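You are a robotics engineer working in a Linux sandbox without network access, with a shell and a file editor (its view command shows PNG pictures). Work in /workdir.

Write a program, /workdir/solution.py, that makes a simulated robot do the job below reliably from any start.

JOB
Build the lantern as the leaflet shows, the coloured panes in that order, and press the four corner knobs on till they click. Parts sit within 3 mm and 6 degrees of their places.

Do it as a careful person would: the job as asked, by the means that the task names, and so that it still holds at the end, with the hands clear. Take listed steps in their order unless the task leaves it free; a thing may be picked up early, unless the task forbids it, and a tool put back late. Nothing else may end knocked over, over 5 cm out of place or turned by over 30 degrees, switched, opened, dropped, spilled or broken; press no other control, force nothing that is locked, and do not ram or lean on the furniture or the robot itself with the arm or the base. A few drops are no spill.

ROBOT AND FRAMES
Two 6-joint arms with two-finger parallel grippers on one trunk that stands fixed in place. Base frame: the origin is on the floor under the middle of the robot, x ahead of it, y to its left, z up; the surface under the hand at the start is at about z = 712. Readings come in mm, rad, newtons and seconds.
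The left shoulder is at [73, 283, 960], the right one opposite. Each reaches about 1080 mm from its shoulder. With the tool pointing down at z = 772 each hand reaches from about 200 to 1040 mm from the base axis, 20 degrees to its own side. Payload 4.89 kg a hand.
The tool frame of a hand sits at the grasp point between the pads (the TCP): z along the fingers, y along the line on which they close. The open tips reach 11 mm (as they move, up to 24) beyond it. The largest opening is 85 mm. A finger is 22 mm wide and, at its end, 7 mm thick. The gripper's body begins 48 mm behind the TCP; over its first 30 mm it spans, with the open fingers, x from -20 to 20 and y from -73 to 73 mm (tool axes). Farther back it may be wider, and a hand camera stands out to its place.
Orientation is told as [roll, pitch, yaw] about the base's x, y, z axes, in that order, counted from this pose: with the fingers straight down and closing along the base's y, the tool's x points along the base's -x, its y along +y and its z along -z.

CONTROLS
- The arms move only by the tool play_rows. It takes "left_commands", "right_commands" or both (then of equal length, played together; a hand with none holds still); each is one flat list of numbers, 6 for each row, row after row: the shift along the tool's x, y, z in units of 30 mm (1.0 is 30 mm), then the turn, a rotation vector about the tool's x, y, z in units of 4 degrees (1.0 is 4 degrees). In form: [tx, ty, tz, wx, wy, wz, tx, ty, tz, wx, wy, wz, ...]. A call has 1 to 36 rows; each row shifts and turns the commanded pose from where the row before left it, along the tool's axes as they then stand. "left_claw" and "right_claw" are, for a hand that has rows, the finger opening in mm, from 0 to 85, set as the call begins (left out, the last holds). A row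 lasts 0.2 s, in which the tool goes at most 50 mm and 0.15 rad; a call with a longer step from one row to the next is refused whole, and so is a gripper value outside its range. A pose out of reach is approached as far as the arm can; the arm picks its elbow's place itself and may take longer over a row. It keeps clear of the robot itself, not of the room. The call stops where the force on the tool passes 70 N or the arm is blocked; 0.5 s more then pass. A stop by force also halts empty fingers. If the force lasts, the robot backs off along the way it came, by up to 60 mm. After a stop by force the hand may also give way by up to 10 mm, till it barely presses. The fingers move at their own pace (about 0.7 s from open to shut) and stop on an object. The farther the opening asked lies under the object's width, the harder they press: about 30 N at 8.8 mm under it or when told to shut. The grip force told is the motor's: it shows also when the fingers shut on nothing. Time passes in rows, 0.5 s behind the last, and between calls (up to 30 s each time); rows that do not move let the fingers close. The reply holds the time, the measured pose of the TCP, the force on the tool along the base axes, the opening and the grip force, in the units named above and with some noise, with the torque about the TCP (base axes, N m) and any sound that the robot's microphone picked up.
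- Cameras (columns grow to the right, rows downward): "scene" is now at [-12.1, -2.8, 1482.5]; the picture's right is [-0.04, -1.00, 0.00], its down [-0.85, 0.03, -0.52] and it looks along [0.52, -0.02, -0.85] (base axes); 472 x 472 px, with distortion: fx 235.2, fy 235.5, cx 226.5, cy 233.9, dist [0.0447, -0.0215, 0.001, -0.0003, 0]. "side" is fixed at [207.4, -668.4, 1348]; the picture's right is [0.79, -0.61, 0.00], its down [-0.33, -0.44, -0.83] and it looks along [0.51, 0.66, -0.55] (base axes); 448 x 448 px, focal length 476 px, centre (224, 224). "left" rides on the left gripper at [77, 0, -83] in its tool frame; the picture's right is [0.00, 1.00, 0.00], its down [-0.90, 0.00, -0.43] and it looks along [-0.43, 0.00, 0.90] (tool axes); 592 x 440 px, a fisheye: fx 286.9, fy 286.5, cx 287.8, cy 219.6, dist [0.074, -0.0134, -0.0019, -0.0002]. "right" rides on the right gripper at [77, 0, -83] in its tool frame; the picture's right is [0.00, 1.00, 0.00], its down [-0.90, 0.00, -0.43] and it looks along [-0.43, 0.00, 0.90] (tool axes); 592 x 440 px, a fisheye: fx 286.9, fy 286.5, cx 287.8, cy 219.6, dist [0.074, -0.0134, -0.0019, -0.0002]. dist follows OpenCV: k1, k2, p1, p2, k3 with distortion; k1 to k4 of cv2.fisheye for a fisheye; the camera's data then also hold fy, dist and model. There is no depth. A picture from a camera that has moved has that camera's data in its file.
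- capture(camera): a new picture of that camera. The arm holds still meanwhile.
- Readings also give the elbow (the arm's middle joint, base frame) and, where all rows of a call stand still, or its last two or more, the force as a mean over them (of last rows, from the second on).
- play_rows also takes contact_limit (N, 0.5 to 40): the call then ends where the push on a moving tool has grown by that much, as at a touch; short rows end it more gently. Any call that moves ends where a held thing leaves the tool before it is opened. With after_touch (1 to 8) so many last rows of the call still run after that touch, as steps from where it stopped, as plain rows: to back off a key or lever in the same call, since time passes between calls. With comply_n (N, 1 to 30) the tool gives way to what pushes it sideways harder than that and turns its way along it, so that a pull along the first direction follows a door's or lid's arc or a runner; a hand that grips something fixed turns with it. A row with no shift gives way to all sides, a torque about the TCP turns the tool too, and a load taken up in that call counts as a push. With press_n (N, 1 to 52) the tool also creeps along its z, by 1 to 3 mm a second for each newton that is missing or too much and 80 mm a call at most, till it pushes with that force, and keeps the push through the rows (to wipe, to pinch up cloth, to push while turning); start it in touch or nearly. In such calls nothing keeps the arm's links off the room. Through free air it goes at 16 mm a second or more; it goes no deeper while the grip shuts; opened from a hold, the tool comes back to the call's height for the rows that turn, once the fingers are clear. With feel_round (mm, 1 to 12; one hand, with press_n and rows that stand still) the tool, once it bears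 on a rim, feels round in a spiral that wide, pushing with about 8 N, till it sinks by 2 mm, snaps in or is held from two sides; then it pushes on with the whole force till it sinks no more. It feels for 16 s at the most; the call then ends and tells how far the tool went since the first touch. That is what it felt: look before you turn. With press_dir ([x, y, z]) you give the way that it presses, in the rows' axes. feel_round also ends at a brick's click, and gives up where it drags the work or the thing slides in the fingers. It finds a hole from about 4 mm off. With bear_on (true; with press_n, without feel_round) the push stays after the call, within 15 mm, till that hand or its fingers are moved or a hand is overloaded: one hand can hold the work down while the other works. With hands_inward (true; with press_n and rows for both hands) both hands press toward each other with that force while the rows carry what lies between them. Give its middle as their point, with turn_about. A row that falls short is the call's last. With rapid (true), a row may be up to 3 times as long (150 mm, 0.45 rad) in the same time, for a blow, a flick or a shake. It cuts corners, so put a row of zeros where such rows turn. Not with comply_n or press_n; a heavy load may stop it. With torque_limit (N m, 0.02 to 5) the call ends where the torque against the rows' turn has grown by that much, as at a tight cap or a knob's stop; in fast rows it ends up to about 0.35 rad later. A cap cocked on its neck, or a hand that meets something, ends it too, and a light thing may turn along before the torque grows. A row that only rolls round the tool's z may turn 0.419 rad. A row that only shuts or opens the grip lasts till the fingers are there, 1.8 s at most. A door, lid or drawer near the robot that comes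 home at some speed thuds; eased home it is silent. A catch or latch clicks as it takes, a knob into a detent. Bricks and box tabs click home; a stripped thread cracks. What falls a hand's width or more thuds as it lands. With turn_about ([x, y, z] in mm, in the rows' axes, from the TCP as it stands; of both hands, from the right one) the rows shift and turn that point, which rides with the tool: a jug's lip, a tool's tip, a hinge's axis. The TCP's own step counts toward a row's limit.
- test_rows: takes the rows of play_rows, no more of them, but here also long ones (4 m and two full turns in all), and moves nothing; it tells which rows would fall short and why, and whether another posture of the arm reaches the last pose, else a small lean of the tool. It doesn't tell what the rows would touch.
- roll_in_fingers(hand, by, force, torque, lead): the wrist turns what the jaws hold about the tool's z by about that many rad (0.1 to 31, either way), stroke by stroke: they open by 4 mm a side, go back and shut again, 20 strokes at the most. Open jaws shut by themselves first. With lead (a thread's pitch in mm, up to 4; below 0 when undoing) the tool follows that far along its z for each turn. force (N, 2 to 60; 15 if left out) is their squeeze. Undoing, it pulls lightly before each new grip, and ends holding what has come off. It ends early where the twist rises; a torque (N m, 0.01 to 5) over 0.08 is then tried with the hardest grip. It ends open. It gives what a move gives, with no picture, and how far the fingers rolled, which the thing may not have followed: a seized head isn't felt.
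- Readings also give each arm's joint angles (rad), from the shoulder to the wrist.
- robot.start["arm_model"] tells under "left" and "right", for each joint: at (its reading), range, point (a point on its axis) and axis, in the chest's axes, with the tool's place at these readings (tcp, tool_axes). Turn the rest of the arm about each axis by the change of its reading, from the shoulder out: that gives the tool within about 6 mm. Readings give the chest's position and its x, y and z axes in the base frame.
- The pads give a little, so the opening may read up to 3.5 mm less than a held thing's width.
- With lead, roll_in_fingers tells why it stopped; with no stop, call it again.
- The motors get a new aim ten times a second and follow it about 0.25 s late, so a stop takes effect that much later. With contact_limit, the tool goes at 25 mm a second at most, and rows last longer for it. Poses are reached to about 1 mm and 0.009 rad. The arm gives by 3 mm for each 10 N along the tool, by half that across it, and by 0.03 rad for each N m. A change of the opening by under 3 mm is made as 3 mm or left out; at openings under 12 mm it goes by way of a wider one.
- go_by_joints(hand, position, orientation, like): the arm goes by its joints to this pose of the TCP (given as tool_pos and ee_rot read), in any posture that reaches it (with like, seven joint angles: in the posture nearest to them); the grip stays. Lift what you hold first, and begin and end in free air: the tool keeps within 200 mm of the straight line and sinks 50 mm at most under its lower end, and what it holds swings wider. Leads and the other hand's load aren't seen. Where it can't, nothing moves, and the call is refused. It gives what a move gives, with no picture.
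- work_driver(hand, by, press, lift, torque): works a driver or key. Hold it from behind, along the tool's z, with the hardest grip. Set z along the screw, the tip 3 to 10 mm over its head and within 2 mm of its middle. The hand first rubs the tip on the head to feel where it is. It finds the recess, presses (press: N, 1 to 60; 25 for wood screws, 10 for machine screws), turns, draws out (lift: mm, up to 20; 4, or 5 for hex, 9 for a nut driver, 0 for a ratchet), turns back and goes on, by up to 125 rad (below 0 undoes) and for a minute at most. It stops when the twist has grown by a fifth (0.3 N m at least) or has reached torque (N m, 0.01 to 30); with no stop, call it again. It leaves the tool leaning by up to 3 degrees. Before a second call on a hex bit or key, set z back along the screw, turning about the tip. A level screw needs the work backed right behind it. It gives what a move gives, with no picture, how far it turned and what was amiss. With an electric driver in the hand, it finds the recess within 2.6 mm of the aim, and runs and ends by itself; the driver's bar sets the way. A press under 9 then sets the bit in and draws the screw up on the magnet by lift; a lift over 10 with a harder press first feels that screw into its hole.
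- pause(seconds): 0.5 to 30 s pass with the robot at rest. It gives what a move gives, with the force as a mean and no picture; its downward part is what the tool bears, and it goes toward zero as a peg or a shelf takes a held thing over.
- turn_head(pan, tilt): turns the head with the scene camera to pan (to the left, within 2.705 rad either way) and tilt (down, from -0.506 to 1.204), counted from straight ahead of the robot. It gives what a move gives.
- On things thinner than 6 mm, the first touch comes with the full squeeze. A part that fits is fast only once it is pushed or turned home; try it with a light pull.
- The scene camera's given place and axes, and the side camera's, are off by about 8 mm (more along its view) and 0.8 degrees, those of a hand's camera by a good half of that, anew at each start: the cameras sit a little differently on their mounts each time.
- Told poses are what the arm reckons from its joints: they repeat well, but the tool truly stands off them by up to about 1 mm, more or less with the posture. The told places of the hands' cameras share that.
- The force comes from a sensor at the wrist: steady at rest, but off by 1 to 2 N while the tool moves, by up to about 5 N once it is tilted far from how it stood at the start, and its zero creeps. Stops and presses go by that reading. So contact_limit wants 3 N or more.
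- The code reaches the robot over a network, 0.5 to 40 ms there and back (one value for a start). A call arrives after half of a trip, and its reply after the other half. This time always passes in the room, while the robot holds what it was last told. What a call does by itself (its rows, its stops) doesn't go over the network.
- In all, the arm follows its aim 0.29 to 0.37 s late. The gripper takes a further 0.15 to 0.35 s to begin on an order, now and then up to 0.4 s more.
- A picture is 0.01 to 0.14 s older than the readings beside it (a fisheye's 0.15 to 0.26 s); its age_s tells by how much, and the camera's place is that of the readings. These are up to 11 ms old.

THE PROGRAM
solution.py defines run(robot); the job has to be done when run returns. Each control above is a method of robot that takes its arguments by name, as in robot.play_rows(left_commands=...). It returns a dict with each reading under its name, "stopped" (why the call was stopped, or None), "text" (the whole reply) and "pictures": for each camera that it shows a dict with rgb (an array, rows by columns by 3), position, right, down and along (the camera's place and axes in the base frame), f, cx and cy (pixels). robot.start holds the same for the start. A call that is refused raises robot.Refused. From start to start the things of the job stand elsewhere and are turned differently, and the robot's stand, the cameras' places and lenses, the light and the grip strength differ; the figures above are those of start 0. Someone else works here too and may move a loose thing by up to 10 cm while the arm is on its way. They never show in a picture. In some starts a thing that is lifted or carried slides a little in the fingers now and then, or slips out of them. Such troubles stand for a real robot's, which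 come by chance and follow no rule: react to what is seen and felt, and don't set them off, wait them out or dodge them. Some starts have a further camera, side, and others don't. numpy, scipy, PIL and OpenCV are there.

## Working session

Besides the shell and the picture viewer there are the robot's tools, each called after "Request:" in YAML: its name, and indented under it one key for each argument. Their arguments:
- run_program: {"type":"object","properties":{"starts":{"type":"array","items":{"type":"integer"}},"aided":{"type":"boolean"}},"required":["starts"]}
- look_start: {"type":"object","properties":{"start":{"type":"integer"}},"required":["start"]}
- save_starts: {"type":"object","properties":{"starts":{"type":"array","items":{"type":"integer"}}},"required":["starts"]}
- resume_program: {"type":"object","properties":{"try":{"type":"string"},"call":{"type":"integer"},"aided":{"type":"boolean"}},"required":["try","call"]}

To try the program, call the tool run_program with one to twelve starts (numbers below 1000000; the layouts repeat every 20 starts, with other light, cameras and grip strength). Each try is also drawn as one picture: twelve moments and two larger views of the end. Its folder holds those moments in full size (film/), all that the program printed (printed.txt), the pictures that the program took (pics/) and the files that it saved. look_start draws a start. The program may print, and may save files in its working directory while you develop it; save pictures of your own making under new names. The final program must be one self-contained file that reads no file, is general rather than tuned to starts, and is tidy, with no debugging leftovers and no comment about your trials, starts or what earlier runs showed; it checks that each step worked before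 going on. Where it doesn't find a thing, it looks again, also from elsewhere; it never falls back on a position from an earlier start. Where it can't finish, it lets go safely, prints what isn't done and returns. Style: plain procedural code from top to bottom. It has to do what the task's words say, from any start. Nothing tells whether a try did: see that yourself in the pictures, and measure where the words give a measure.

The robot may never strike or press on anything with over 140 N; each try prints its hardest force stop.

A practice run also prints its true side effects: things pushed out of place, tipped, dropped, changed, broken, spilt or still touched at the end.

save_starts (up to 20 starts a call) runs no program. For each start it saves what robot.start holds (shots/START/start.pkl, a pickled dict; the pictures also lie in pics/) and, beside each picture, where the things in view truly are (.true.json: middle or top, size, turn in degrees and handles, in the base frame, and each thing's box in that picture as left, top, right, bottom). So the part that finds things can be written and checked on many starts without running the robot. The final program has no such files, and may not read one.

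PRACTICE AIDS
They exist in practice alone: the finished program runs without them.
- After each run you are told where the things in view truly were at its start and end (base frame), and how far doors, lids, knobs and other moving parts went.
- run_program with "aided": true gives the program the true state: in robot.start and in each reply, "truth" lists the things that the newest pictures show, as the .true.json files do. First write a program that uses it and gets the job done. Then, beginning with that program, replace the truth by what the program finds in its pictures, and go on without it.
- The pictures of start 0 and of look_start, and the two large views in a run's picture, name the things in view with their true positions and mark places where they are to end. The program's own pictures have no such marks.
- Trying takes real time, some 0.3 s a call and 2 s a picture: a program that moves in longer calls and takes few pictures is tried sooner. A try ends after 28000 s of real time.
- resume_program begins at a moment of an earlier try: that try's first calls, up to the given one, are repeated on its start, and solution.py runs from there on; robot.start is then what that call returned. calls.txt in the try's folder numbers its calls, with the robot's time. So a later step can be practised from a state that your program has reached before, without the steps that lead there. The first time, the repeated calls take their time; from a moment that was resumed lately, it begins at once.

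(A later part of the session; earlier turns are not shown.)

```bash
cd /workdir; cat src/50_find.py
```

```text
# ---------------------------------------------------------------- finding the parts

# Ranges of log(red / green), log(blue / green) and log(green), all relative to the purple board.
TINTS = {
    "board": ((-0.09, 0.08), (-0.13, 0.12), (-0.8, 0.7)),
    "base": ((0.15, 0.32), (-0.66, -0.33), (-0.6, 0.35)),
    "frame": ((0.12, 0.32), (-0.64, -0.30), (-0.6, 0.35)),
    "post": ((0.05, 0.28), (-0.85, -0.56), (-0.9, 1.0)),
    "knob": ((-0.08, 0.32), (-1.6, -0.74), (-0.9, 1.5)),
    "light": ((-0.22, -0.03), (-0.40, -0.14), (0.45, 2.0)),
    "roof": ((0.29, 0.70), (-1.3, -0.52), (-0.8, 1.5)),
    "red pane": ((0.62, 3.0), (-0.7, 0.3), (-1.8, 1.0)),
    "green pane": ((-3.0, -0.4), (-1.3, -0.45), (-0.8, 1.5)),
    "blue pane": ((-3.0, -0.2), (0.14, 2.0), (-1.2, 1.2)),
    "yellow pane": ((-0.05, 0.26), (-3.0, -1.05), (-0.2, 1.5)),
}

# foot: its origin's height above the board; heights and share: where and how surely its colour shows from above;
# size: its length; core: points inside it that have its colour.
Looks = namedtuple("Looks", "foot heights share size core")
LOOKS = {
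    "base": Looks(16, (16,), 0.6, 130, block((-36, -26, 26, 36), (-36, -18, 0, 18, 36), (0,))),
    "frame": Looks(8, (17,), 0.5, 120, square(36, 9) + square(54, 9) + circle(40, 9, count=12)),
    "post": Looks(12, (22, 34, 50, 80), 0.8, 18, block((-5, 5), (-5, 5), (15, 30, 45, 60, 75, 88))),
    "pane": Looks(0, (25, 75), 0.6, 85, block((-34, 34), (0,), (30, 55, 80)) + block(range(-39, 40, 6), (0,), (90,))),
    "roof": Looks(6, (14, 20), 0.5, 66, circle(26, 7, count=12) + circle(18, 14, count=12)),
    "light": Looks(0, (10, 17), 0.5, 38, circle(13, 17, count=12) + circle(10, 12, count=6)),
    "knob": Looks(0, (6, 12), 0.4, 17, circle(5, 11, count=8) + circle(3, 14, count=4)),
}

# How a part that was dropped may come to rest: tipped by these angles, and in how fine steps to try its heading.
TIPPED = {"post": ((90, 78, 102, 55, 35, 18), 6), "pane": ((90, 76, 62, 48, 34, 17), 6), "frame": ((0, 10, 20, 35, 50), 6),
          "knob": ((86, 107, 151, 175), 12), "light": ((90, 135, 20), 12), "roof": ((112, 95), 6)}
KIT = {"base": 1, "frame": 1, "blue pane": 1, "green pane": 1, "yellow pane": 1, "red pane": 1,
       "post": 4, "roof": 1, "light": 1, "knob": 4}
ROUND = ("knob", "light")
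CELL = 2.0


def parts_named(name):
    return [part for part in world.parts if part.name == name]


def the(name):
    return parts_named(name)[0]


def is_missing(name):
    return len(parts_named(name)) < KIT[name]


def built_parts():
    return [part for part in world.parts if part.built]


def hues_of(view):
    """The picture's colours, measured as in TINTS."""
    if view.hues is None:
        logs = np.log(cv2.GaussianBlur(view.image, (0, 0), 0.9) + 4)
        red, green, blue = logs.transpose(2, 0, 1)
        purple = ((red + blue) / 2 - green > 0.1) & (np.abs(blue - red - 0.06) < 0.2) & (green > 3.5)
        if purple.sum() > 3000:
            world.board_colour[view.hand] = np.median(logs[purple], axis=0)
        red, green, blue = (logs - world.board_colour.get(view.hand, np.log([94, 82, 100]))).transpose(2, 0, 1)
        view.hues = np.dstack([red - green, blue - green, green]).astype(np.float32)
    return view.hues


def tint(view, name):
    """A mask of the pixels that have a part's colour."""
    if name not in view.tints:
        low, high = np.array(TINTS[name]).T
        view.tints[name] = np.all((hues_of(view) > low) & (hues_of(view) < high), axis=2).astype(np.float32)
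    return view.tints[name]


def tint_shares(views, part, moves, others=()):
    """How much of what should be seen of a part has its colour, after each of some moves in its own frame."""
    total, count = np.zeros(len(moves)), 0
    for view in views:
        place, core = place_in(view, part), np.array(LOOKS[part.kind].core, float)
        core = core[in_sight(view, carry(place, core), None, [other for other in others if other is not part])]
        if len(core):
            total += sample(tint(view, part.name), project(view, carry_each(place @ np.array(moves), core))).sum(axis=1)
            count += len(core)
    return total / max(count, 6)


def tint_share(views, part, others=()):
    return tint_shares(views, part, [np.eye(4)], others)[0]


def evidence(views, part):
    """How surely the pictures show a part at its pose, from edges and colour; about 0.3 and up is there."""
    return match(views, part, world.parts) * min(1.0, tint_share(views, part, world.parts) / 0.45)


def unobstructed(view, level):
    """A mask of the pixels that show neither the fingers nor a known part that might hide another at some level."""
    mask = np.ones(view.rgb.shape[:2], np.float32)
    parts = [part for part in world.parts if not part.hand and part.kind not in ("base", "rails", "leaflet")]
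    obstacles = [carry(view.tool, piece.corners) for piece in view.fingers]
    obstacles += [carry(part.pose, piece.corners) for part in parts for piece in SHAPES[part.kind].solids
                  if level < UP_HIGH or part.kind == "knob"]
    for corners in obstacles:
        cv2.fillConvexPoly(mask, cv2.convexHull(project(view, corners).astype(np.int32)), 0)
    return mask


def patches(views, name, heights, area, share=0.6):
    """Rectangles round the places above which the pictures show a colour, the largest first.

    The area to search and each rectangle are a pose with the half sizes along its x and y.
    """
    place, half = area
    cells = np.stack(np.meshgrid(*(np.arange(-h, h, CELL) for h in half), [0.0], indexing="ij"), -1)[:, :, 0]
    grid = carry(at_height(place, BOARD_Z), cells)
    hits, seen = 0.0, 0.0
    for view in views:
        mask, free = tint(view, name), unobstructed(view, BOARD_Z + min(heights))
        for height in heights:
            spots = grid + (0, 0, height)
            pixels = project(view, spots)
            weight = sample(free, pixels) * in_picture(view, pixels) * unit(eye(view)[:3, 3] - spots)[..., 2] ** 3
            for leaflet in parts_named("leaflet"):
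                weight[weight > 0] *= ~hidden(spots[weight > 0], eye(view)[:3, 3], SHAPES["leaflet"].solids, leaflet.pose, 0)
            hits, seen = hits + weight * sample(mask, pixels), seen + weight
    blobs = (cv2.blur(hits / (seen + 0.01 * len(heights)), (3, 3)) > share).astype(np.uint8)
    blobs = cv2.morphologyEx(blobs, cv2.MORPH_CLOSE, np.ones((3, 3), np.uint8))
    contours = cv2.findContours(blobs, cv2.RETR_EXTERNAL, cv2.CHAIN_APPROX_SIMPLE)[0]
    found = []
    for contour in sorted(contours, key=cv2.contourArea, reverse=True):
        corners = cv2.boxPoints(cv2.minAreaRect(contour))[:, ::-1] * CELL - half
        short, long = sorted((corners[1] - corners[0], corners[2] - corners[1]), key=np.linalg.norm)
        middle = place @ pose((*corners.mean(axis=0), 0), np.degrees(np.arctan2(long[1], long[0])))
        found.append((at_height(middle, BOARD_Z), (np.linalg.norm([long, short], axis=1) + CELL) / 2))
    return found


def turn_to_grooves(views, post):
    """Turns a post's pose by quarter turns until its grooves lie on the dark stripes; tells whether that is beyond doubt."""
    faces, stripes = turns_of(post.pose, range(0, 360, 90)), np.zeros(4)
    for (index, face), view in itertools.product(enumerate(faces), views):
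        spots = carry(face, block((-9.1,), (-5.5, 0, 5.5), range(8, 90, 6)))
        seen = in_sight(view, spots, post, world.parts).reshape(3, -1).all(axis=0)
        x, y, _ = carry(inverse(face), eye(view)[:3, 3])
        if seen.sum() > 3 and -9 - x > 0.5 * abs(y):
            left, middle, right = np.log(sample(view.image, project(view, spots)[None]).sum(axis=2) + 12).reshape(3, -1)
            stripes[index] += np.clip(np.median((np.minimum(left, right) - middle)[seen]) - 0.13, -0.13, 0.2)
    scores = stripes + np.roll(stripes, -1)
    post.pose = faces[int(np.argmax(scores))]
    note('grooves', np.round(stripes, 2))
    return np.ptp(np.sort(scores)[-2:]) > 0.1


def inside_board(points):
    """How far points lie inside the board's outline."""
    return np.min(BOARD - np.abs(carry(inverse(world.board), points)[..., :2]), axis=-1)


def lantern_top():
    """The height of the built frame, of the posts' shoulders once all of them stand, or else of the base."""
    built = Counter(part.kind for part in built_parts())
    return BOARD_Z + BASE_HEIGHT + POST_HEIGHT * (built["post"] == 4) + FRAME_HEIGHT * built["frame"]


def ground_at(points):
    """The height of the table, the board or the lantern under some points: its top if they are up there, else its base."""
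    heights = np.where(inside_board(points) > 0, BOARD_Z, TABLE_Z)
    for base in parts_named("base"):
        level = lantern_top() if np.mean(points[..., 2]) > UP_HIGH else BOARD_Z + BASE_HEIGHT
        heights = np.where(np.abs(carry(inverse(base.pose), points)[..., :2]).max(axis=-1) < 65, level, heights)
    return heights


def ground_under(part):
    """The height that an upright part stands at; None where it may lean on the board's edge."""
    on, off = {"light": (6, -24), "roof": (8, -45)}.get(part.kind, (0, -3))
    inside = inside_board(part.pose[:3, 3])
    if off < inside <= on:
        return BOARD_Z if on == 0 else None
    return float(ground_at(part.pose[:3, 3]))


def gap_under(kind, place):
    """How far a part at a pose is above the ground."""
    points = carry(place, part_points(kind))
    return float(np.min(points[:, 2] - ground_at(points)))


def rested(kind, spot, attitude):
    """The pose of a part that rests in some attitude with its middle over a spot."""
    place = pose(spot - carry(attitude, middle_of(kind))) @ attitude
    return shifted(place, z=-gap_under(kind, place))


def laid(kind, spot, heading, tipped, sideways=False):
    """The pose of a part that is tipped towards a heading."""
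    return rested(kind, spot, pose(yaw=heading, pitch=tipped) @ pose(yaw=90 if kind == "pane" else 0) @ pose(pitch=90 * sideways))


def fallen_poses(kind, spot):
    angles, step = TIPPED[kind]
    return [laid(kind, spot, heading, angle, sideways) for sideways in {False, kind == "pane"}
            for angle in angles for heading in range(0, 360, step)]


def standing_poses(kind, spot):
    headings = {"post": range(0, 90, 10), "pane": range(0, 180, 6), "roof": range(0, 90, 6)}.get(kind, (0,))
    return [laid(kind, spot, heading, 0, sideways) for sideways in {False, kind == "pane"} for heading in headings]


def similar_poses(part):
    """The attitudes that a part may have where only its place and heading are well known."""
    if part.kind == "pane" and tilt_of(part.pose) < 6:
        return [upright(part.pose) @ pose(roll=lean) for lean in (-2, -1, 0, 1, 2)]
    return turns_of(part.pose, range(0, 90, 6) if part.kind == "roof" else (0,))


def coloured_poses(views, name, starts, reach):
    """Poses that lie well on the pixels of a part's colour: shifted start poses, and others bred from the best of these."""
    kind, random = name.split()[-1], np.random.default_rng(0)
    middle = pose(middle_of(kind))
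    points = random.choice(SHAPES[kind].points, 50)
    points += 0.08 * (middle_of(kind) - points)
    masks = [np.where(unobstructed(view, starts[0][2, 3]) > 0, tint(view, name), np.float32(0.5)) for view in views]
    maps = [cv2.GaussianBlur(mask, (0, 0), 2) for mask in masks]

    def best_of(places, count):
        spots = carry_each(places, points)
        scores = sum(sample(image, project(view, spots)).mean(axis=1) for view, image in zip(views, maps))
        return places[np.argsort(-scores)[:count]]

    moves = shifts(spread_of(reach, reach / 6), spread_of(reach, reach / 6), (0, 8, 16))
    best = bred = best_of(np.vstack([best_of(moves @ start, 1) for start in starts]), 80)
    for scale in (1.2, 1, 0.8, 0.6, 0.4, 0.3):
        changes = np.array([small_move(scale * random.normal(size=6) * (5, 5, 5, 0.15, 0.15, 0.15)) for _ in range(100)])
        trials = (bred @ middle)[:, None] @ changes @ inverse(middle)
        bred = best_of(np.vstack([best_of(np.vstack([family, [parent]]), 2) for parent, family in zip(bred, trials)]), 60)
    return [*best, *bred[:40]]


def refine(views, part):
    """Fits a part that is about at its pose, and rests it on the ground where it should; returns the evidence."""
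    if has_fallen(part):
        for spans, slack in (((5, 4, 3, 2), 2), ((3, 2, 2), 0.4)):
            if part.kind in ROUND:
                part.pose = part.pose @ pose(yaw=np.degrees(np.arctan2(-part.pose[2, 1], -part.pose[2, 0])))
            points = carry(part.pose, part_points(part.kind))
            pivot = inverse(part.pose) @ pose(points[points[:, 2].argmin()] if slack < 1 else points.mean(axis=0))
            gap = gap_under(part.kind, part.pose)
            grounded = slack < 1 and gap < 3
            tilt = 0.3 if part.kind == "knob" else 8
            spread = (5, 5, slack if grounded else 2, tilt, tilt, 8)
            fit(views, [loose([part], spread, shifted(part.pose, z=-gap * grounded), pivot)], world.parts, spans)
        return evidence(views, part)
    tilt = {"light": 12, "roof": 8, "frame": 4, "knob": 3, "pane": 2}.get(part.kind, 1)
    fit(views, [loose([part], (5, 5, 2, tilt, tilt, 5))], world.parts)
    level = at_height(upright(part.pose), (ground_under(part) or 0) + LOOKS[part.kind].foot)
    if part.kind not in ("base", "frame") and tilt_of(part.pose) < 8 and abs(level[2, 3] - part.pose[2, 3]) < 7.5:
        tilt = {"roof": 4, "pane": 2}.get(part.kind, 0.5)
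        fit(views, [loose([part], (5, 5, 0.3, tilt, tilt, 5), level)], world.parts, spans=(3, 2, 2))
    return evidence(views, part)


def home_in(views, part, starts, reach, lifts=(0,)):
    """Finds a part that lies within some reach of one of some poses; returns the evidence."""
    step = max(1.5, reach / 9)
    moves = shifts(spread_of(reach, step), spread_of(reach, step), lifts)
    guesses, results = [], []
    for start in starts:
        guesses.append((best_pose(views, part, [start], inverse(start) @ moves @ start, world.parts, 0.3), part.pose))
    for _, part.pose in sorted(guesses, key=lambda guess: -guess[0])[:3 + len(starts) // 20]:
        results.append((refine(views, part), part.pose))
    score, part.pose = max(results, key=lambda result: result[0])
    return score


def home_in_any_way_up(views, part, reach):
    """Finds which way up a round part lies. Shine and shade mislead, so each picture counts once more with only its hues."""
    spot = centre_of(part)[:3, 3]
    hues = [SimpleNamespace(**{**vars(view), "image": 80 * hues_of(view)[..., [1, 1, 1]], "flow": None}) for view in views]
    return home_in(views + hues, part, fallen_poses(part.kind, spot) + standing_poses(part.kind, spot), reach)


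def is_taken(part):
    """Whether a part's middle lies in, right beside or under a known one."""
    middle = carry(part.pose, np.mean(LOOKS[part.kind].core, axis=0))
    return any(hidden(middle[None], middle + (0, 0, 300), SHAPES[other.kind].solids, other.pose, 0 if has_fallen(part) else 3)[0]
               for other in world.parts if other.kind not in ("base", "rails") and not other.hand)


def free_holders(kind):
    return [holder for holder in parts_named(HOLDERS[kind]) if all(part.holder is not holder for part in world.parts)]


def holder_of(part):
    """The stand, rack, rails or stops that an upright part rests in; None if all of them are known to be elsewhere."""
    holders = parts_named(HOLDERS[part.kind])
    holder = next((holder for holder in holders if apart(holder.pose, part.pose) < 8 and tilt_of(part.pose) < 8), None)
    if holder is None and len(holders) < sum(count for name, count in KIT.items() if name.endswith(part.kind)):
        yaw = yaw_of(the("base").pose if part.kind == "frame" else part.pose)
        holder = new_part(HOLDERS[part.kind], at_height(pose(part.pose[:3, 3], yaw), BOARD_Z + LOOKS[part.kind].foot))
        world.parts.append(holder)
    return holder


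def adopt(found, least):
    """Adds the best supported of some parts to the known ones, as long as the kit has more of them."""
    for score, part in sorted(found, key=lambda item: -item[0]):
        if score > least and not is_taken(part) and is_missing(part.name):
            if part.kind in HOLDERS and not has_fallen(part):
                part.holder = holder_of(part)
                if part.holder is None and part.kind != "frame" and score < 0.46:
                    continue
            note('found', part.name, round(score, 2), P(part.pose))
            world.parts.append(part)


def candidates(views, name, area):
    """Parts of a name that seem to stand upright in an area, each with its evidence."""
    kind = name.split()[-1]
    foot, heights, share, size, core = LOOKS[kind]
    found = []
    for place, half in [patch for patch in patches(views, name, heights, area, share) if 0.3 < 2 * patch[1][0] / size < 3.2][:12]:
        yaw = yaw_of(place) if kind == "pane" else wrap(yaw_of(place if kind in ("base", "frame") else area[0]), 90)
        part = new_part(name, pose(place[:3, 3] + (0, 0, foot), yaw))
        near = [view for view in views if in_sight(view, carry(part.pose, core)).mean() > 0.4]
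        near = sorted(near, key=lambda view: np.linalg.norm(eye(view)[:3, 3] - part.pose[:3, 3]))[:3]
        if near:
            reach, lifts = min(8 + abs(half[0] - size / 2), 26), (0,) if kind in HOLDERS else (-6, -3, 0)
            found.append((home_in(near, part, similar_poses(part), reach, lifts), part))
    return found


def stray_patches(views, name, area):
    """Patches of a part's colour that no known part explains and that are about as large as it, also on top of the lantern."""
    kind, chosen = name.split()[-1], []
    length = np.ptp(part_points(kind), axis=0).max()
    layers = [(lantern_top() + 12 - BOARD_Z, (the("base").pose, np.array([110, 110])), 1)] * (lantern_top() > UP_HIGH)
    layers += [(10, area, 3)] + [(45, area, 2)] * (kind in ("post", "pane"))
    for height, layer, count in layers:
        found = [(shifted(place, z=height), half) for place, half in patches(views, name, (height,), layer, 0.5)
                 if 0.15 < 2 * half[0] / length < 2 and 2 * half[1] > 5]
        chosen += sorted(found, key=lambda patch: inside_board(patch[0][:3, 3]) < 0)[:count]
    return sorted(chosen, key=lambda patch: inside_board(patch[0][:3, 3]) < 0)


def twisted_poses(part):
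    """A part's pose turned about its middle: round the vertical, and round its own axis, end for end or in its plane."""
    middle, level = pose(middle_of(part.kind)), centre_of(part)
    poses = [place @ inverse(level) @ part.pose for place in turns_of(level, spread_of(45, 3))]
    if part.kind == "pane":
        return poses + [part.pose @ middle @ pose(pitch=turn) @ inverse(middle) for turn in spread_of(90, 4)]
    if part.kind == "post":
        poses += turns_of(part.pose @ middle @ pose(roll=180) @ inverse(middle), range(0, 360, 10))
    return poses + turns_of(part.pose, range(0, 360, 10) if part.kind in ("post", "frame", "roof") else ())


def find_close(views, name, area):
    """Finds a missing part in any attitude, from close pictures of a small area."""
    kind = name.split()[-1]
    found = [] if kind in ROUND else candidates(views, name, area)
    for holder in free_holders(kind) if kind in HOLDERS else ():
        if apart(holder.pose, area[0]) < 100:
            part = new_part(name, holder.pose)
            found.append((home_in(views, part, similar_poses(part), 4.5), part))
    for place, half in stray_patches(views, name, area):
        part = new_part(name, pose(place[:3, 3]))
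        reach = 12 + abs(half[0] - np.ptp(part_points(kind), axis=0).max() / 2)
        if kind in ROUND:
            home_in_any_way_up(views, part, reach)
            found.append((home_in_any_way_up(views, part, 3), part))
        else:
            starts = fallen_poses(kind, place[:3, 3]) + standing_poses(kind, place[:3, 3])
            home_in(views, part, coloured_poses(views, name, starts, reach), 4.5, (-4, 0, 4))
            home_in(views, part, twisted_poses(part), 13)
            found.append((home_in(views, part, twisted_poses(part), 3, (-3, 0, 3)), part))
        note('  stray', name, P(place)[:2], half, found[-1][0], P(part.pose), tilt_of(part.pose))
        if found[-1][0] > 0.6 and not is_taken(part):
            break
    for _, part in found:
        part.studied = kind == "knob"
    adopt(found, 0.38)
```

```bash
cd /workdir; cat src/55_plan.py src/60_survey.py
```

```text
# ---------------------------------------------------------------- choosing hand, grasp and way

# centres: points to put between the pads; depths: how far the tips may reach below them; aside: how far from the pads'
# middle they may lie; the part's width, and the jaws' opening round it and on it; turns about the part's z, pitches
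# about the closing line and swings about the vertical that it may be taken at.
Grip = namedtuple("Grip", "centres depths aside width opening shut turns pitches swings", defaults=[(0,)])
HALVES, QUARTERS, ALL_ROUND, SLANTS = (0, 180), range(0, 360, 90), range(0, 360, 15), range(-50, 51, 5)
PANE_RIM = [(x, 0, z) for x, _, z in block((0, -30, 30), (0,), (78, 12, 45)) if x or z != 45]
GRIPS = {
    "post": [Grip([(0, 0, 76)], (20,), 0, 18.0, 38, 0, QUARTERS, (0, 10, -10, 20, -20))],
    "pane": [Grip([(0, 0, 72)], (18,), 0, 3.0, 24, 0, HALVES, (0, 10, -10))],
    "frame": [Grip([(0, 44, 4.5)], (10, 3.5), 0, 32.0, 54, 0, QUARTERS, (0,))],
    "light": [Grip([(0, 0, 12)], (6,), 6, 38.0, 54, 36, ALL_ROUND, (0, 12, -12, 24, -24))],
    "knob": [Grip([(0, 0, 10.5)], (8.5, 6), 6, 19.0, 32, 0, ALL_ROUND, (0, 12, -12, 24, -24, 34, -34)),
             Grip(block((0, 6.5, -6.5), (0,), (10.5,)), (8.5, 5), 0, 19.0, 27, 0, ALL_ROUND, (0, 8, -8, 16, -16))],
    "roof": [Grip([(0, 0, 43)], (18.5,), 0, 20.0, 44, 0, ALL_ROUND, (0,))],
}
FALLEN_GRIPS = {
    "post": [Grip(block((0,), (0,), (76, 60, 44, 28, 12)), (8, 6.5), 6, 18.0, 30, 0, QUARTERS, SLANTS)],
    "pane": [Grip(PANE_RIM, (18, 8), 0, 3.0, 20, 0, HALVES, SLANTS),
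             Grip(block((0,), (0,), (68, 22, 56, 34)), (8, 0), 8, 85.0, 85, 76, (90, 270), SLANTS)],
    "light": [Grip([(0, 0, 10)], (12, 6), 3, 38.0, 50, 36, HALVES, SLANTS)],
    "knob": [Grip([(0, 0, 10.5)], (8, 6.5), 6, 19.0, 30, 0, HALVES, SLANTS),
             Grip([(0, 0, 10)], (8, 6.5), 6, 20.0, 29, 0, HALVES, (0, 20, -20), (90, 25, -25, 50, -50, 70, -70))],
    "roof": [Grip([(0, 0, 42)], (8, 6.5), 6, 20.0, 40, 0, range(0, 360, 45), SLANTS)],
}
WRIST_BULK = np.array(circle(55, -30, count=10) + circle(25, -58, count=5))
MAP_CORNER, MAP_CELLS = np.array([200.0, -850.0]), (500, 850)
TRAVEL_FLOOR = TABLE_Z + 75     # nothing travels level lower than this


@lru_cache(maxsize=None)
def hand_points(*widths):
    """Points all over the hand at some openings, in the tool frame."""
    housing = [turned_solid([(41, -88), (41, -230)]), block((20, 99), (-17, 17), (-78, -122)),
               block((-58, -20), (-19, 19), (-78, -122)), block((-20, 20), (-40, 40), (-47, -60))]
    pieces = housing + [piece for width in widths for piece in gripper_solids(width)]
    return np.array([point for piece in pieces for point in surface_points(piece)])


def height_maps(without=None):
    """The heights of all that stands on the table, widened by a small and by a comfortable margin."""
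    things = [carry(world.board, square(1, 0) * np.r_[BOARD, 0])]
    things += [carry(part.pose, piece.corners) for part in world.parts for piece in SHAPES[part.kind].solids
               if part is not without and not part.hand and part.kind != "leaflet"]
    heights = np.full(MAP_CELLS, TABLE_Z, np.float32)
    for corners in sorted(things, key=lambda corners: corners[:, 2].max()):
        hull = cv2.convexHull(np.round((corners[:, :2] - MAP_CORNER)[:, ::-1] / CELL * 16).astype(np.int32))
        cv2.fillConvexPoly(heights, hull, float(corners[:, 2].max()), shift=4)
    cells = np.dstack([*np.indices(MAP_CELLS) * CELL + MAP_CORNER[:, None, None], np.zeros(MAP_CELLS)])
    behind, aside, _ = carry(inverse(the("leaflet").pose), cells).transpose(2, 0, 1)
    leaflet = np.where((behind > 102) & (np.abs(aside) < 213), np.minimum(TABLE_Z + 6 + 1.75 * (behind - 102), 990), 0)
    wall = np.where(behind > 270, 1400, 0)
    heights = np.maximum.reduce([heights, leaflet, wall]).astype(np.float32)
    return [cv2.dilate(heights, cv2.getStructuringElement(cv2.MORPH_ELLIPSE, (size, size))) for size in (3, 9)]


def headroom(heights, points):
    cells = np.clip(np.round((points[:, :2] - MAP_CORNER) / CELL).astype(int), 0, np.array(MAP_CELLS) - 1)
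    return float(np.min(points[:, 2] - heights[cells[:, 0], cells[:, 1]]))


def clearance(hand, tool, points, heights):
    """How far a hand and its wrist are above all that is under them."""
    joints, room = wrist_joints(hand, tool), headroom(heights, carry(tool, points))
    return room if joints is None else min(room, headroom(heights, (joints[:, None] + WRIST_BULK).reshape(-1, 3)) - 10)


def raised(tool, distance):
    """A pose drawn back upwards, square to the line on which the fingers close."""
    return shifted(tool, *distance * unit((0, 0, 1) - tool[2, 1] * tool[:3, 1]))


def effort(hand, tool, points, maps, rise, most=np.inf):
    """How awkward a pose is for a hand that comes to it from above; infinite if it cannot be taken or exceeds a bound."""
    tilt = np.degrees(np.arccos(max(-1, min(1, -tool[2, 2]))))
    cost = 0.2 * tilt + 0.01 * max(0, tilt - 35) ** 2 + 10 * abs(tool[2, 1])
    if cost > most or tilt > 66 or abs(yaw_of(tool)) > 150:
        return np.inf
    reach = stretch(hand, tool)
    cost += 0.15 * max(0, reach - 750) + 0.015 * abs(yaw_of(tool) - bearing(hand, tool[:3, 3]))
    if cost > most or reach > MAX_STRETCH or stretch(hand, shifted(tool, z=rise)) > MAX_STRETCH + 8:
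        return np.inf
    if any(clearance(hand, raised(tool, up), points, maps[0]) < 0.3 for up in ((0, 30, 65) if abs(tool[2, 1]) > 0.15 else (0,))):
        return np.inf
    return cost + 4 * (clearance(hand, tool, points, maps[1]) < 0.3)


def grips_of(part):
    return (FALLEN_GRIPS if has_fallen(part) else GRIPS)[part.kind]


def grasps_of(part, grip):
    """Each way to take a part with a grip: its drawback, and the pad centre and the tool as poses in the part's frame."""
    for turn, (rank, point), swing, pitch, depth in itertools.product(
            grip.turns, enumerate(grip.centres), grip.swings, grip.pitches, grip.depths):
        up = (part.pose @ pose(yaw=turn))[2]
        tipped = np.degrees(np.arctan2(up[0], up[2])) if has_fallen(part) else 0
        centre = pose(yaw=turn) @ pose(point, pitch=tipped) @ pose(yaw=swing, pitch=pitch) @ TOOL_DOWN
        aside = np.clip(pitch / 5, -grip.aside, grip.aside)
        beyond = min(depth, (depth - (11 - abs(aside)) * np.sin(np.radians(abs(pitch)))) / np.cos(np.radians(pitch)))
        tool = centre @ pose((aside, 0, beyond - fingertip(grip.width)))
        x, _, z = carry(inverse(tool), part_points(part.kind)).T
        clear_of_palm = np.all(z > np.where(np.abs(x) < 26, -44, -70))
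        if clear_of_palm and abs(up[1]) < (0.85 if grip.width < grip.opening else 0.3):
            yield grip.depths[0] - depth + rank, centre, tool


def resting(part):
    """A part's pose between the fingers, which right it where it only leans a little."""
    return upright(part.pose) if tilt_of(part.pose) < 4.5 else part.pose


def pickups(part):
    """The ways in which a hand can take a part where it lies: the easiest first, but ever more mixed after setbacks."""
    maps, place, ways, whims = height_maps(part), resting(part), [], np.random.default_rng(world.setbacks)
    for rank, grip in enumerate(grips_of(part)):
        points = hand_points(grip.width, grip.opening)
        for (drawback, centre, tool), hand in itertools.product(grasps_of(part, grip), HANDS):
            cost = 12 * rank + drawback + effort(hand, place @ tool, points, maps, 130) + whims.uniform(0, 2 * world.setbacks)
            if cost < np.inf:
                ways.append(SimpleNamespace(cost=cost, hand=hand, grip=grip, centre=centre, tool=tool))
    return sorted(ways, key=lambda way: way.cost)


def plan(part, goals, ways=None):
    """The easiest hand, grasp and goal for bringing a part to one of some goals, or None."""
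    maps, best, least = height_maps(part), None, np.inf
    rise = 50 if has_fallen(part) or part.kind in ("knob", "roof") else 135
    for way in pickups(part) if ways is None else ways:
        points = hand_points(way.grip.width, way.grip.opening)
        for index, goal in enumerate(goals if way.cost < least else ()):
            total = way.cost + effort(way.hand, goal @ way.tool, points, maps, rise, least - way.cost)
            if total < least:
                best, least = SimpleNamespace(**vars(way), goal=index), total
    return best


def held_by(hand):
    return next((part for part in world.parts if part.hand == hand), None)


def travel(hand, goal, claw=None):
    """Goes straight up as far as need be, across above everything in the way, and straight down to a pose."""
    start, load = world.aim[hand], held_by(hand)
    points = hand_points(round(width_of(hand)), round(width_of(hand) if claw is None else claw))
    if load:
        points = np.vstack([points, carry(load.pose, part_points(load.kind))])
    heights = np.maximum(height_maps()[1] + 12, TRAVEL_FLOOR)
    level = start[2, 3] - min(clearance(hand, tool, points, heights) for tool in path(start, at_height(goal, start[2, 3]), 8))
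    if level > start[2, 3] + 1 and not go(hand, at_height(start, level), 25):
        return False
    if level < goal[2, 3] + 1:
        return go(hand, goal, claw=claw, rest=1)
    return go(hand, at_height(goal, level), claw=claw) and go(hand, goal, 25, rest=1)


def park(hand):
    """Takes a hand out to its side; tells whether it is there."""
    place = pose((450, 500 if hand == "left" else -500, 1000)) @ TOOL_DOWN
    return any(apart(world.aim[hand], place) < 10 or travel(hand, place) for _ in range(2))


def call_up(hand):
    """Makes room for a hand."""
    if not park("right" if hand == "left" else "left"):
        raise Unfinished("one arm cannot get out of the other's way")


def viewpoint(hand, target, yaw, height, lean=0.0, towards=0.0, ahead=20.0):
    """A tool pose at a height from which the camera sees a target, `ahead` degrees off the fingers' line."""
    tool = pose(yaw=towards, pitch=-lean) @ pose(yaw=yaw - towards) @ TOOL_DOWN
    camera = carry(tool, world.mount[hand][:3, 3])
    ray = tool[:3, :3] @ (-np.sin(np.radians(ahead)), 0, np.cos(np.radians(ahead)))
    tool[:3, 3] = target - camera + ray * (height + camera[2] - target[2]) / ray[2]
    return tool


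def look_at(hand, target, yaw, height, lean=0.0, towards=None, ahead=20.0, claw=85):
    """A picture of a target, from as much higher and with as much more lean as room and reach need; None if it cannot."""
    towards = bearing(hand, target) if towards is None else towards
    heights = height_maps()[1]
    for lift, more in itertools.product((0, 30, 60), (0, 8, 16, 24, 32)):
        tool = viewpoint(hand, target, yaw, height + lift, lean + more, towards, ahead)
        if stretch(hand, tool) < MAX_STRETCH and abs(yaw) < 150 and clearance(hand, tool, hand_points(claw), heights) > 10:
            call_up(hand)
            return look(hand) if travel(hand, tool, claw) else None
    return None


# ---------------------------------------------------------------- getting to know the table

OVERVIEWS = ((20, 1000, 0), (-30, 975, 55), (110, 975, 0), (40, 975, -45))


def begin(robot):
    world.robot, world.reply, world.parts, world.sounds = robot, robot.start, [], ""
    world.bumps, world.setbacks, world.random = 0, 0, np.random.default_rng(0)
    world.aim, world.shoulder, world.told_mount, world.mount, world.board_colour = {}, {}, {}, {}, {}
    for hand in HANDS:
        world.aim[hand] = tool_of(hand)
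        world.shoulder[hand] = np.add(robot.start["chest position"], robot.start["arm_model"][hand]["point"][0])
        world.told_mount[hand] = inverse(tool_of(hand)) @ camera_pose(robot.start["pictures"][hand])
        world.mount[hand] = world.told_mount[hand]


def find_board(views):
    """Finds the board that the kit is laid out on; tells whether the pictures show it."""
    found = patches(views, "board", (0,), (pose((650, 0, 0)), np.array([400, 750])))
    if not found or found[0][1][0] < 250 or found[0][1][1] < 80:
        return False
    world.board = pose(found[0][0][:3, 3], wrap(yaw_of(found[0][0]) + 90, 180))
    return True


def find_base(views):
    """Looks for the base in each picture by itself, since the cameras do not yet agree. Unlike the frame, it has no window."""
    adopt([(score * tint_share([view], part), part) for view in views for score, part in candidates([view], "base", work_area())], 0.5)


def measure_board(views):
    board = new_part("board", world.board)
    best_pose(views, board, [board.pose], shifts(spread_of(12, 2), spread_of(12, 2)))
    fit(views, [loose([board], (5, 5, 0.1, 0.01, 0.01, 1))], spans=(4, 3, 2, 2))
    note('board', P(world.board), P(board.pose), match(views, board))
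    world.board = board.pose


def work_area():
    """The board and a wide margin round it."""
    return world.board @ pose((-10, 0, 0)), BOARD + (150, 160)


def overview(back=20.0, height=1000.0, swing=0.0):
    """Pictures of the whole board from high up, two by each hand."""
    views = []
    for hand, aside in (("left", 150), ("right", -260), ("left", 350), ("right", -50)):
        place = pose(world.board[:3, 3] + (-back, aside, 0), swing if hand == "left" else -swing) @ TOOL_DOWN
        if go(hand, at_height(place, height), claw=85, rest=1):
            views.append(look(hand))
    return views


def calibrate(hand, far_views):
    """Finds how the camera really sits on the hand, from pictures of the base at different attitudes."""
    base = the("base")
    ahead = bearing(hand, base.pose[:3, 3])
    stances = ((0, 0, ahead), (ahead + 70, 12, ahead), (ahead, 22, ahead + 60), (ahead, 22, ahead - 60), (ahead - 70, 12, ahead))
    views = [look_at(hand, base.pose[:3, 3], yaw, 875, lean, towards, 22) for yaw, lean, towards in stances]
    views, seen = [view for view in views if view], []
    for view in views:
        guess = new_part("base", base.pose)
        best_pose([view], guess, [base.pose], shifts(spread_of(20, 2), spread_of(20, 2), spread_of(16, 4)))
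        fit([view], [loose([guess], (10, 10, 10, 2, 2, 3))])
        if match([view], guess) > 0.5:
            seen.append((view, inverse(eye(view)) @ guess.pose))
    if len(seen) < 3:
        raise Unfinished(f"the {hand} camera could not be calibrated on the base")

    def disagreement(steps):
        place, mount = base.pose @ small_move(steps[:6]), world.told_mount[hand] @ small_move(steps[6:])
        gaps = [step_between(place, view.tool @ mount @ relative) * (1, 1, 1, 60, 60, 60) for view, relative in seen]
        return np.concatenate([*gaps, 0.3 * steps[6:] / MOUNT_SPREAD])

    steps = least_squares(disagreement, np.zeros(12), loss="soft_l1").x
    base.pose, world.mount[hand] = base.pose @ small_move(steps[:6]), world.told_mount[hand] @ small_move(steps[6:])
    views = [view for view, _ in seen] + [view for view in far_views if view.hand == hand]
    level = at_height(upright(base.pose), BOARD_Z + BASE_HEIGHT)
    groups = [loose([base], (5, 5, 1, 0.2, 0.2, 2), level), loose([new_part("pads", np.eye(4), hand)], [1e-3] * 6)]
    fit(views, groups, spans=(5, 5, 4, 3, 2, 2), mount_too=True)
    note('calibrated', hand, len(seen), D(world.told_mount[hand], world.mount[hand]), P(base.pose))
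    return views[:1]


def survey():
    """Finds the board, calibrates both cameras on the base and finds the parts."""
    views = [make_view(hand, world.robot.start["pictures"][hand]) for hand in HANDS]
    for x in (None, 550, 700):
        for hand, y in (("left", 200), ("right", -300)) if x else ():
            move(hand, pose((x, y, 1050)) @ TOOL_DOWN, rest=1)
            views.append(look(hand))
        if find_board(views):
            break
    else:
        raise Unfinished("the board is not in sight")
    for stance in OVERVIEWS:
        views += overview(*stance)
        find_board(views)
        find_base(views)
        if parts_named("base"):
            break
    else:
        raise Unfinished("the lantern's base is not in sight")
    base = the("base")
    base.built = True
    world.parts.append(new_part("leaflet", upright(base.pose)))
    for hand in HANDS[::-1]:
        views += calibrate(hand, views)
        base.holder.pose = the("leaflet").pose = upright(base.pose)
    find_board(views)
    measure_board(views)
    for name in KIT:
        add_missing(name, views)
    for name in KIT:
        search(name)


def add_missing(name, views):
    if is_missing(name):
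        adopt(candidates(views, name, (world.board, BOARD - 8) if name == "post" else work_area()), 0.27)


def nearest_hand(point):
    return min(HANDS, key=lambda hand: np.linalg.norm(point - world.shoulder[hand]))


def inspect(name, place, doubted=None, again=True):
    """Looks closely, from three sides, at a place where a part may lie in any attitude.

    A known part that is in doubt counts as an obstacle until the pictures are taken, and is forgotten then.
    """
    floor = lantern_top() if place[2, 3] > UP_HIGH else BOARD_Z
    spot = at_height(place, np.clip(place[2, 3], floor + 10, floor + 30))[:3, 3]
    hand, height = nearest_hand(spot), floor + (152 if name.split()[-1] in HOLDERS else 127)
    yaws = bearing(hand, spot) + world.random.uniform(-20, 20) + np.array([70, 0, -70])
    views = [view for yaw in yaws if (view := look_at(hand, spot, yaw, height, 8, yaw, 24))]
    world.parts = [part for part in world.parts if part is not doubted]
    known = len(parts_named(name))
    for i, view in enumerate(views): keep(f'{name}_i{i}', view)
    if len(views) > 1:
        find_close(views, name, (pose(spot, yaw_of(world.board)), np.array([130, 130])))
    for part in parts_named(name)[known:]:
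        if again and has_fallen(part) and apart(centre_of(part), place) > 55:
            inspect(name, centre_of(part), part, False)


def search(name):
    """Looks over the table, from ever different places, until all parts of a name are known."""
    for stance in OVERVIEWS:
        if is_missing(name):
            for hand in HANDS:
                call_up(hand)
            views = overview(*stance)
            for i, view in enumerate(views): keep(f'{name}_o{i}', view)
            for other in KIT:
                add_missing(other, views)
            for place, _ in stray_patches(views, name, work_area())[:5]:
                if is_missing(name):
                    inspect(name, place)


def look_again(part):
    """Looks for a part that may no longer be where it was known to be, first round that place."""
    inspect(part.name, centre_of(part), part)
    search(part.name)
```

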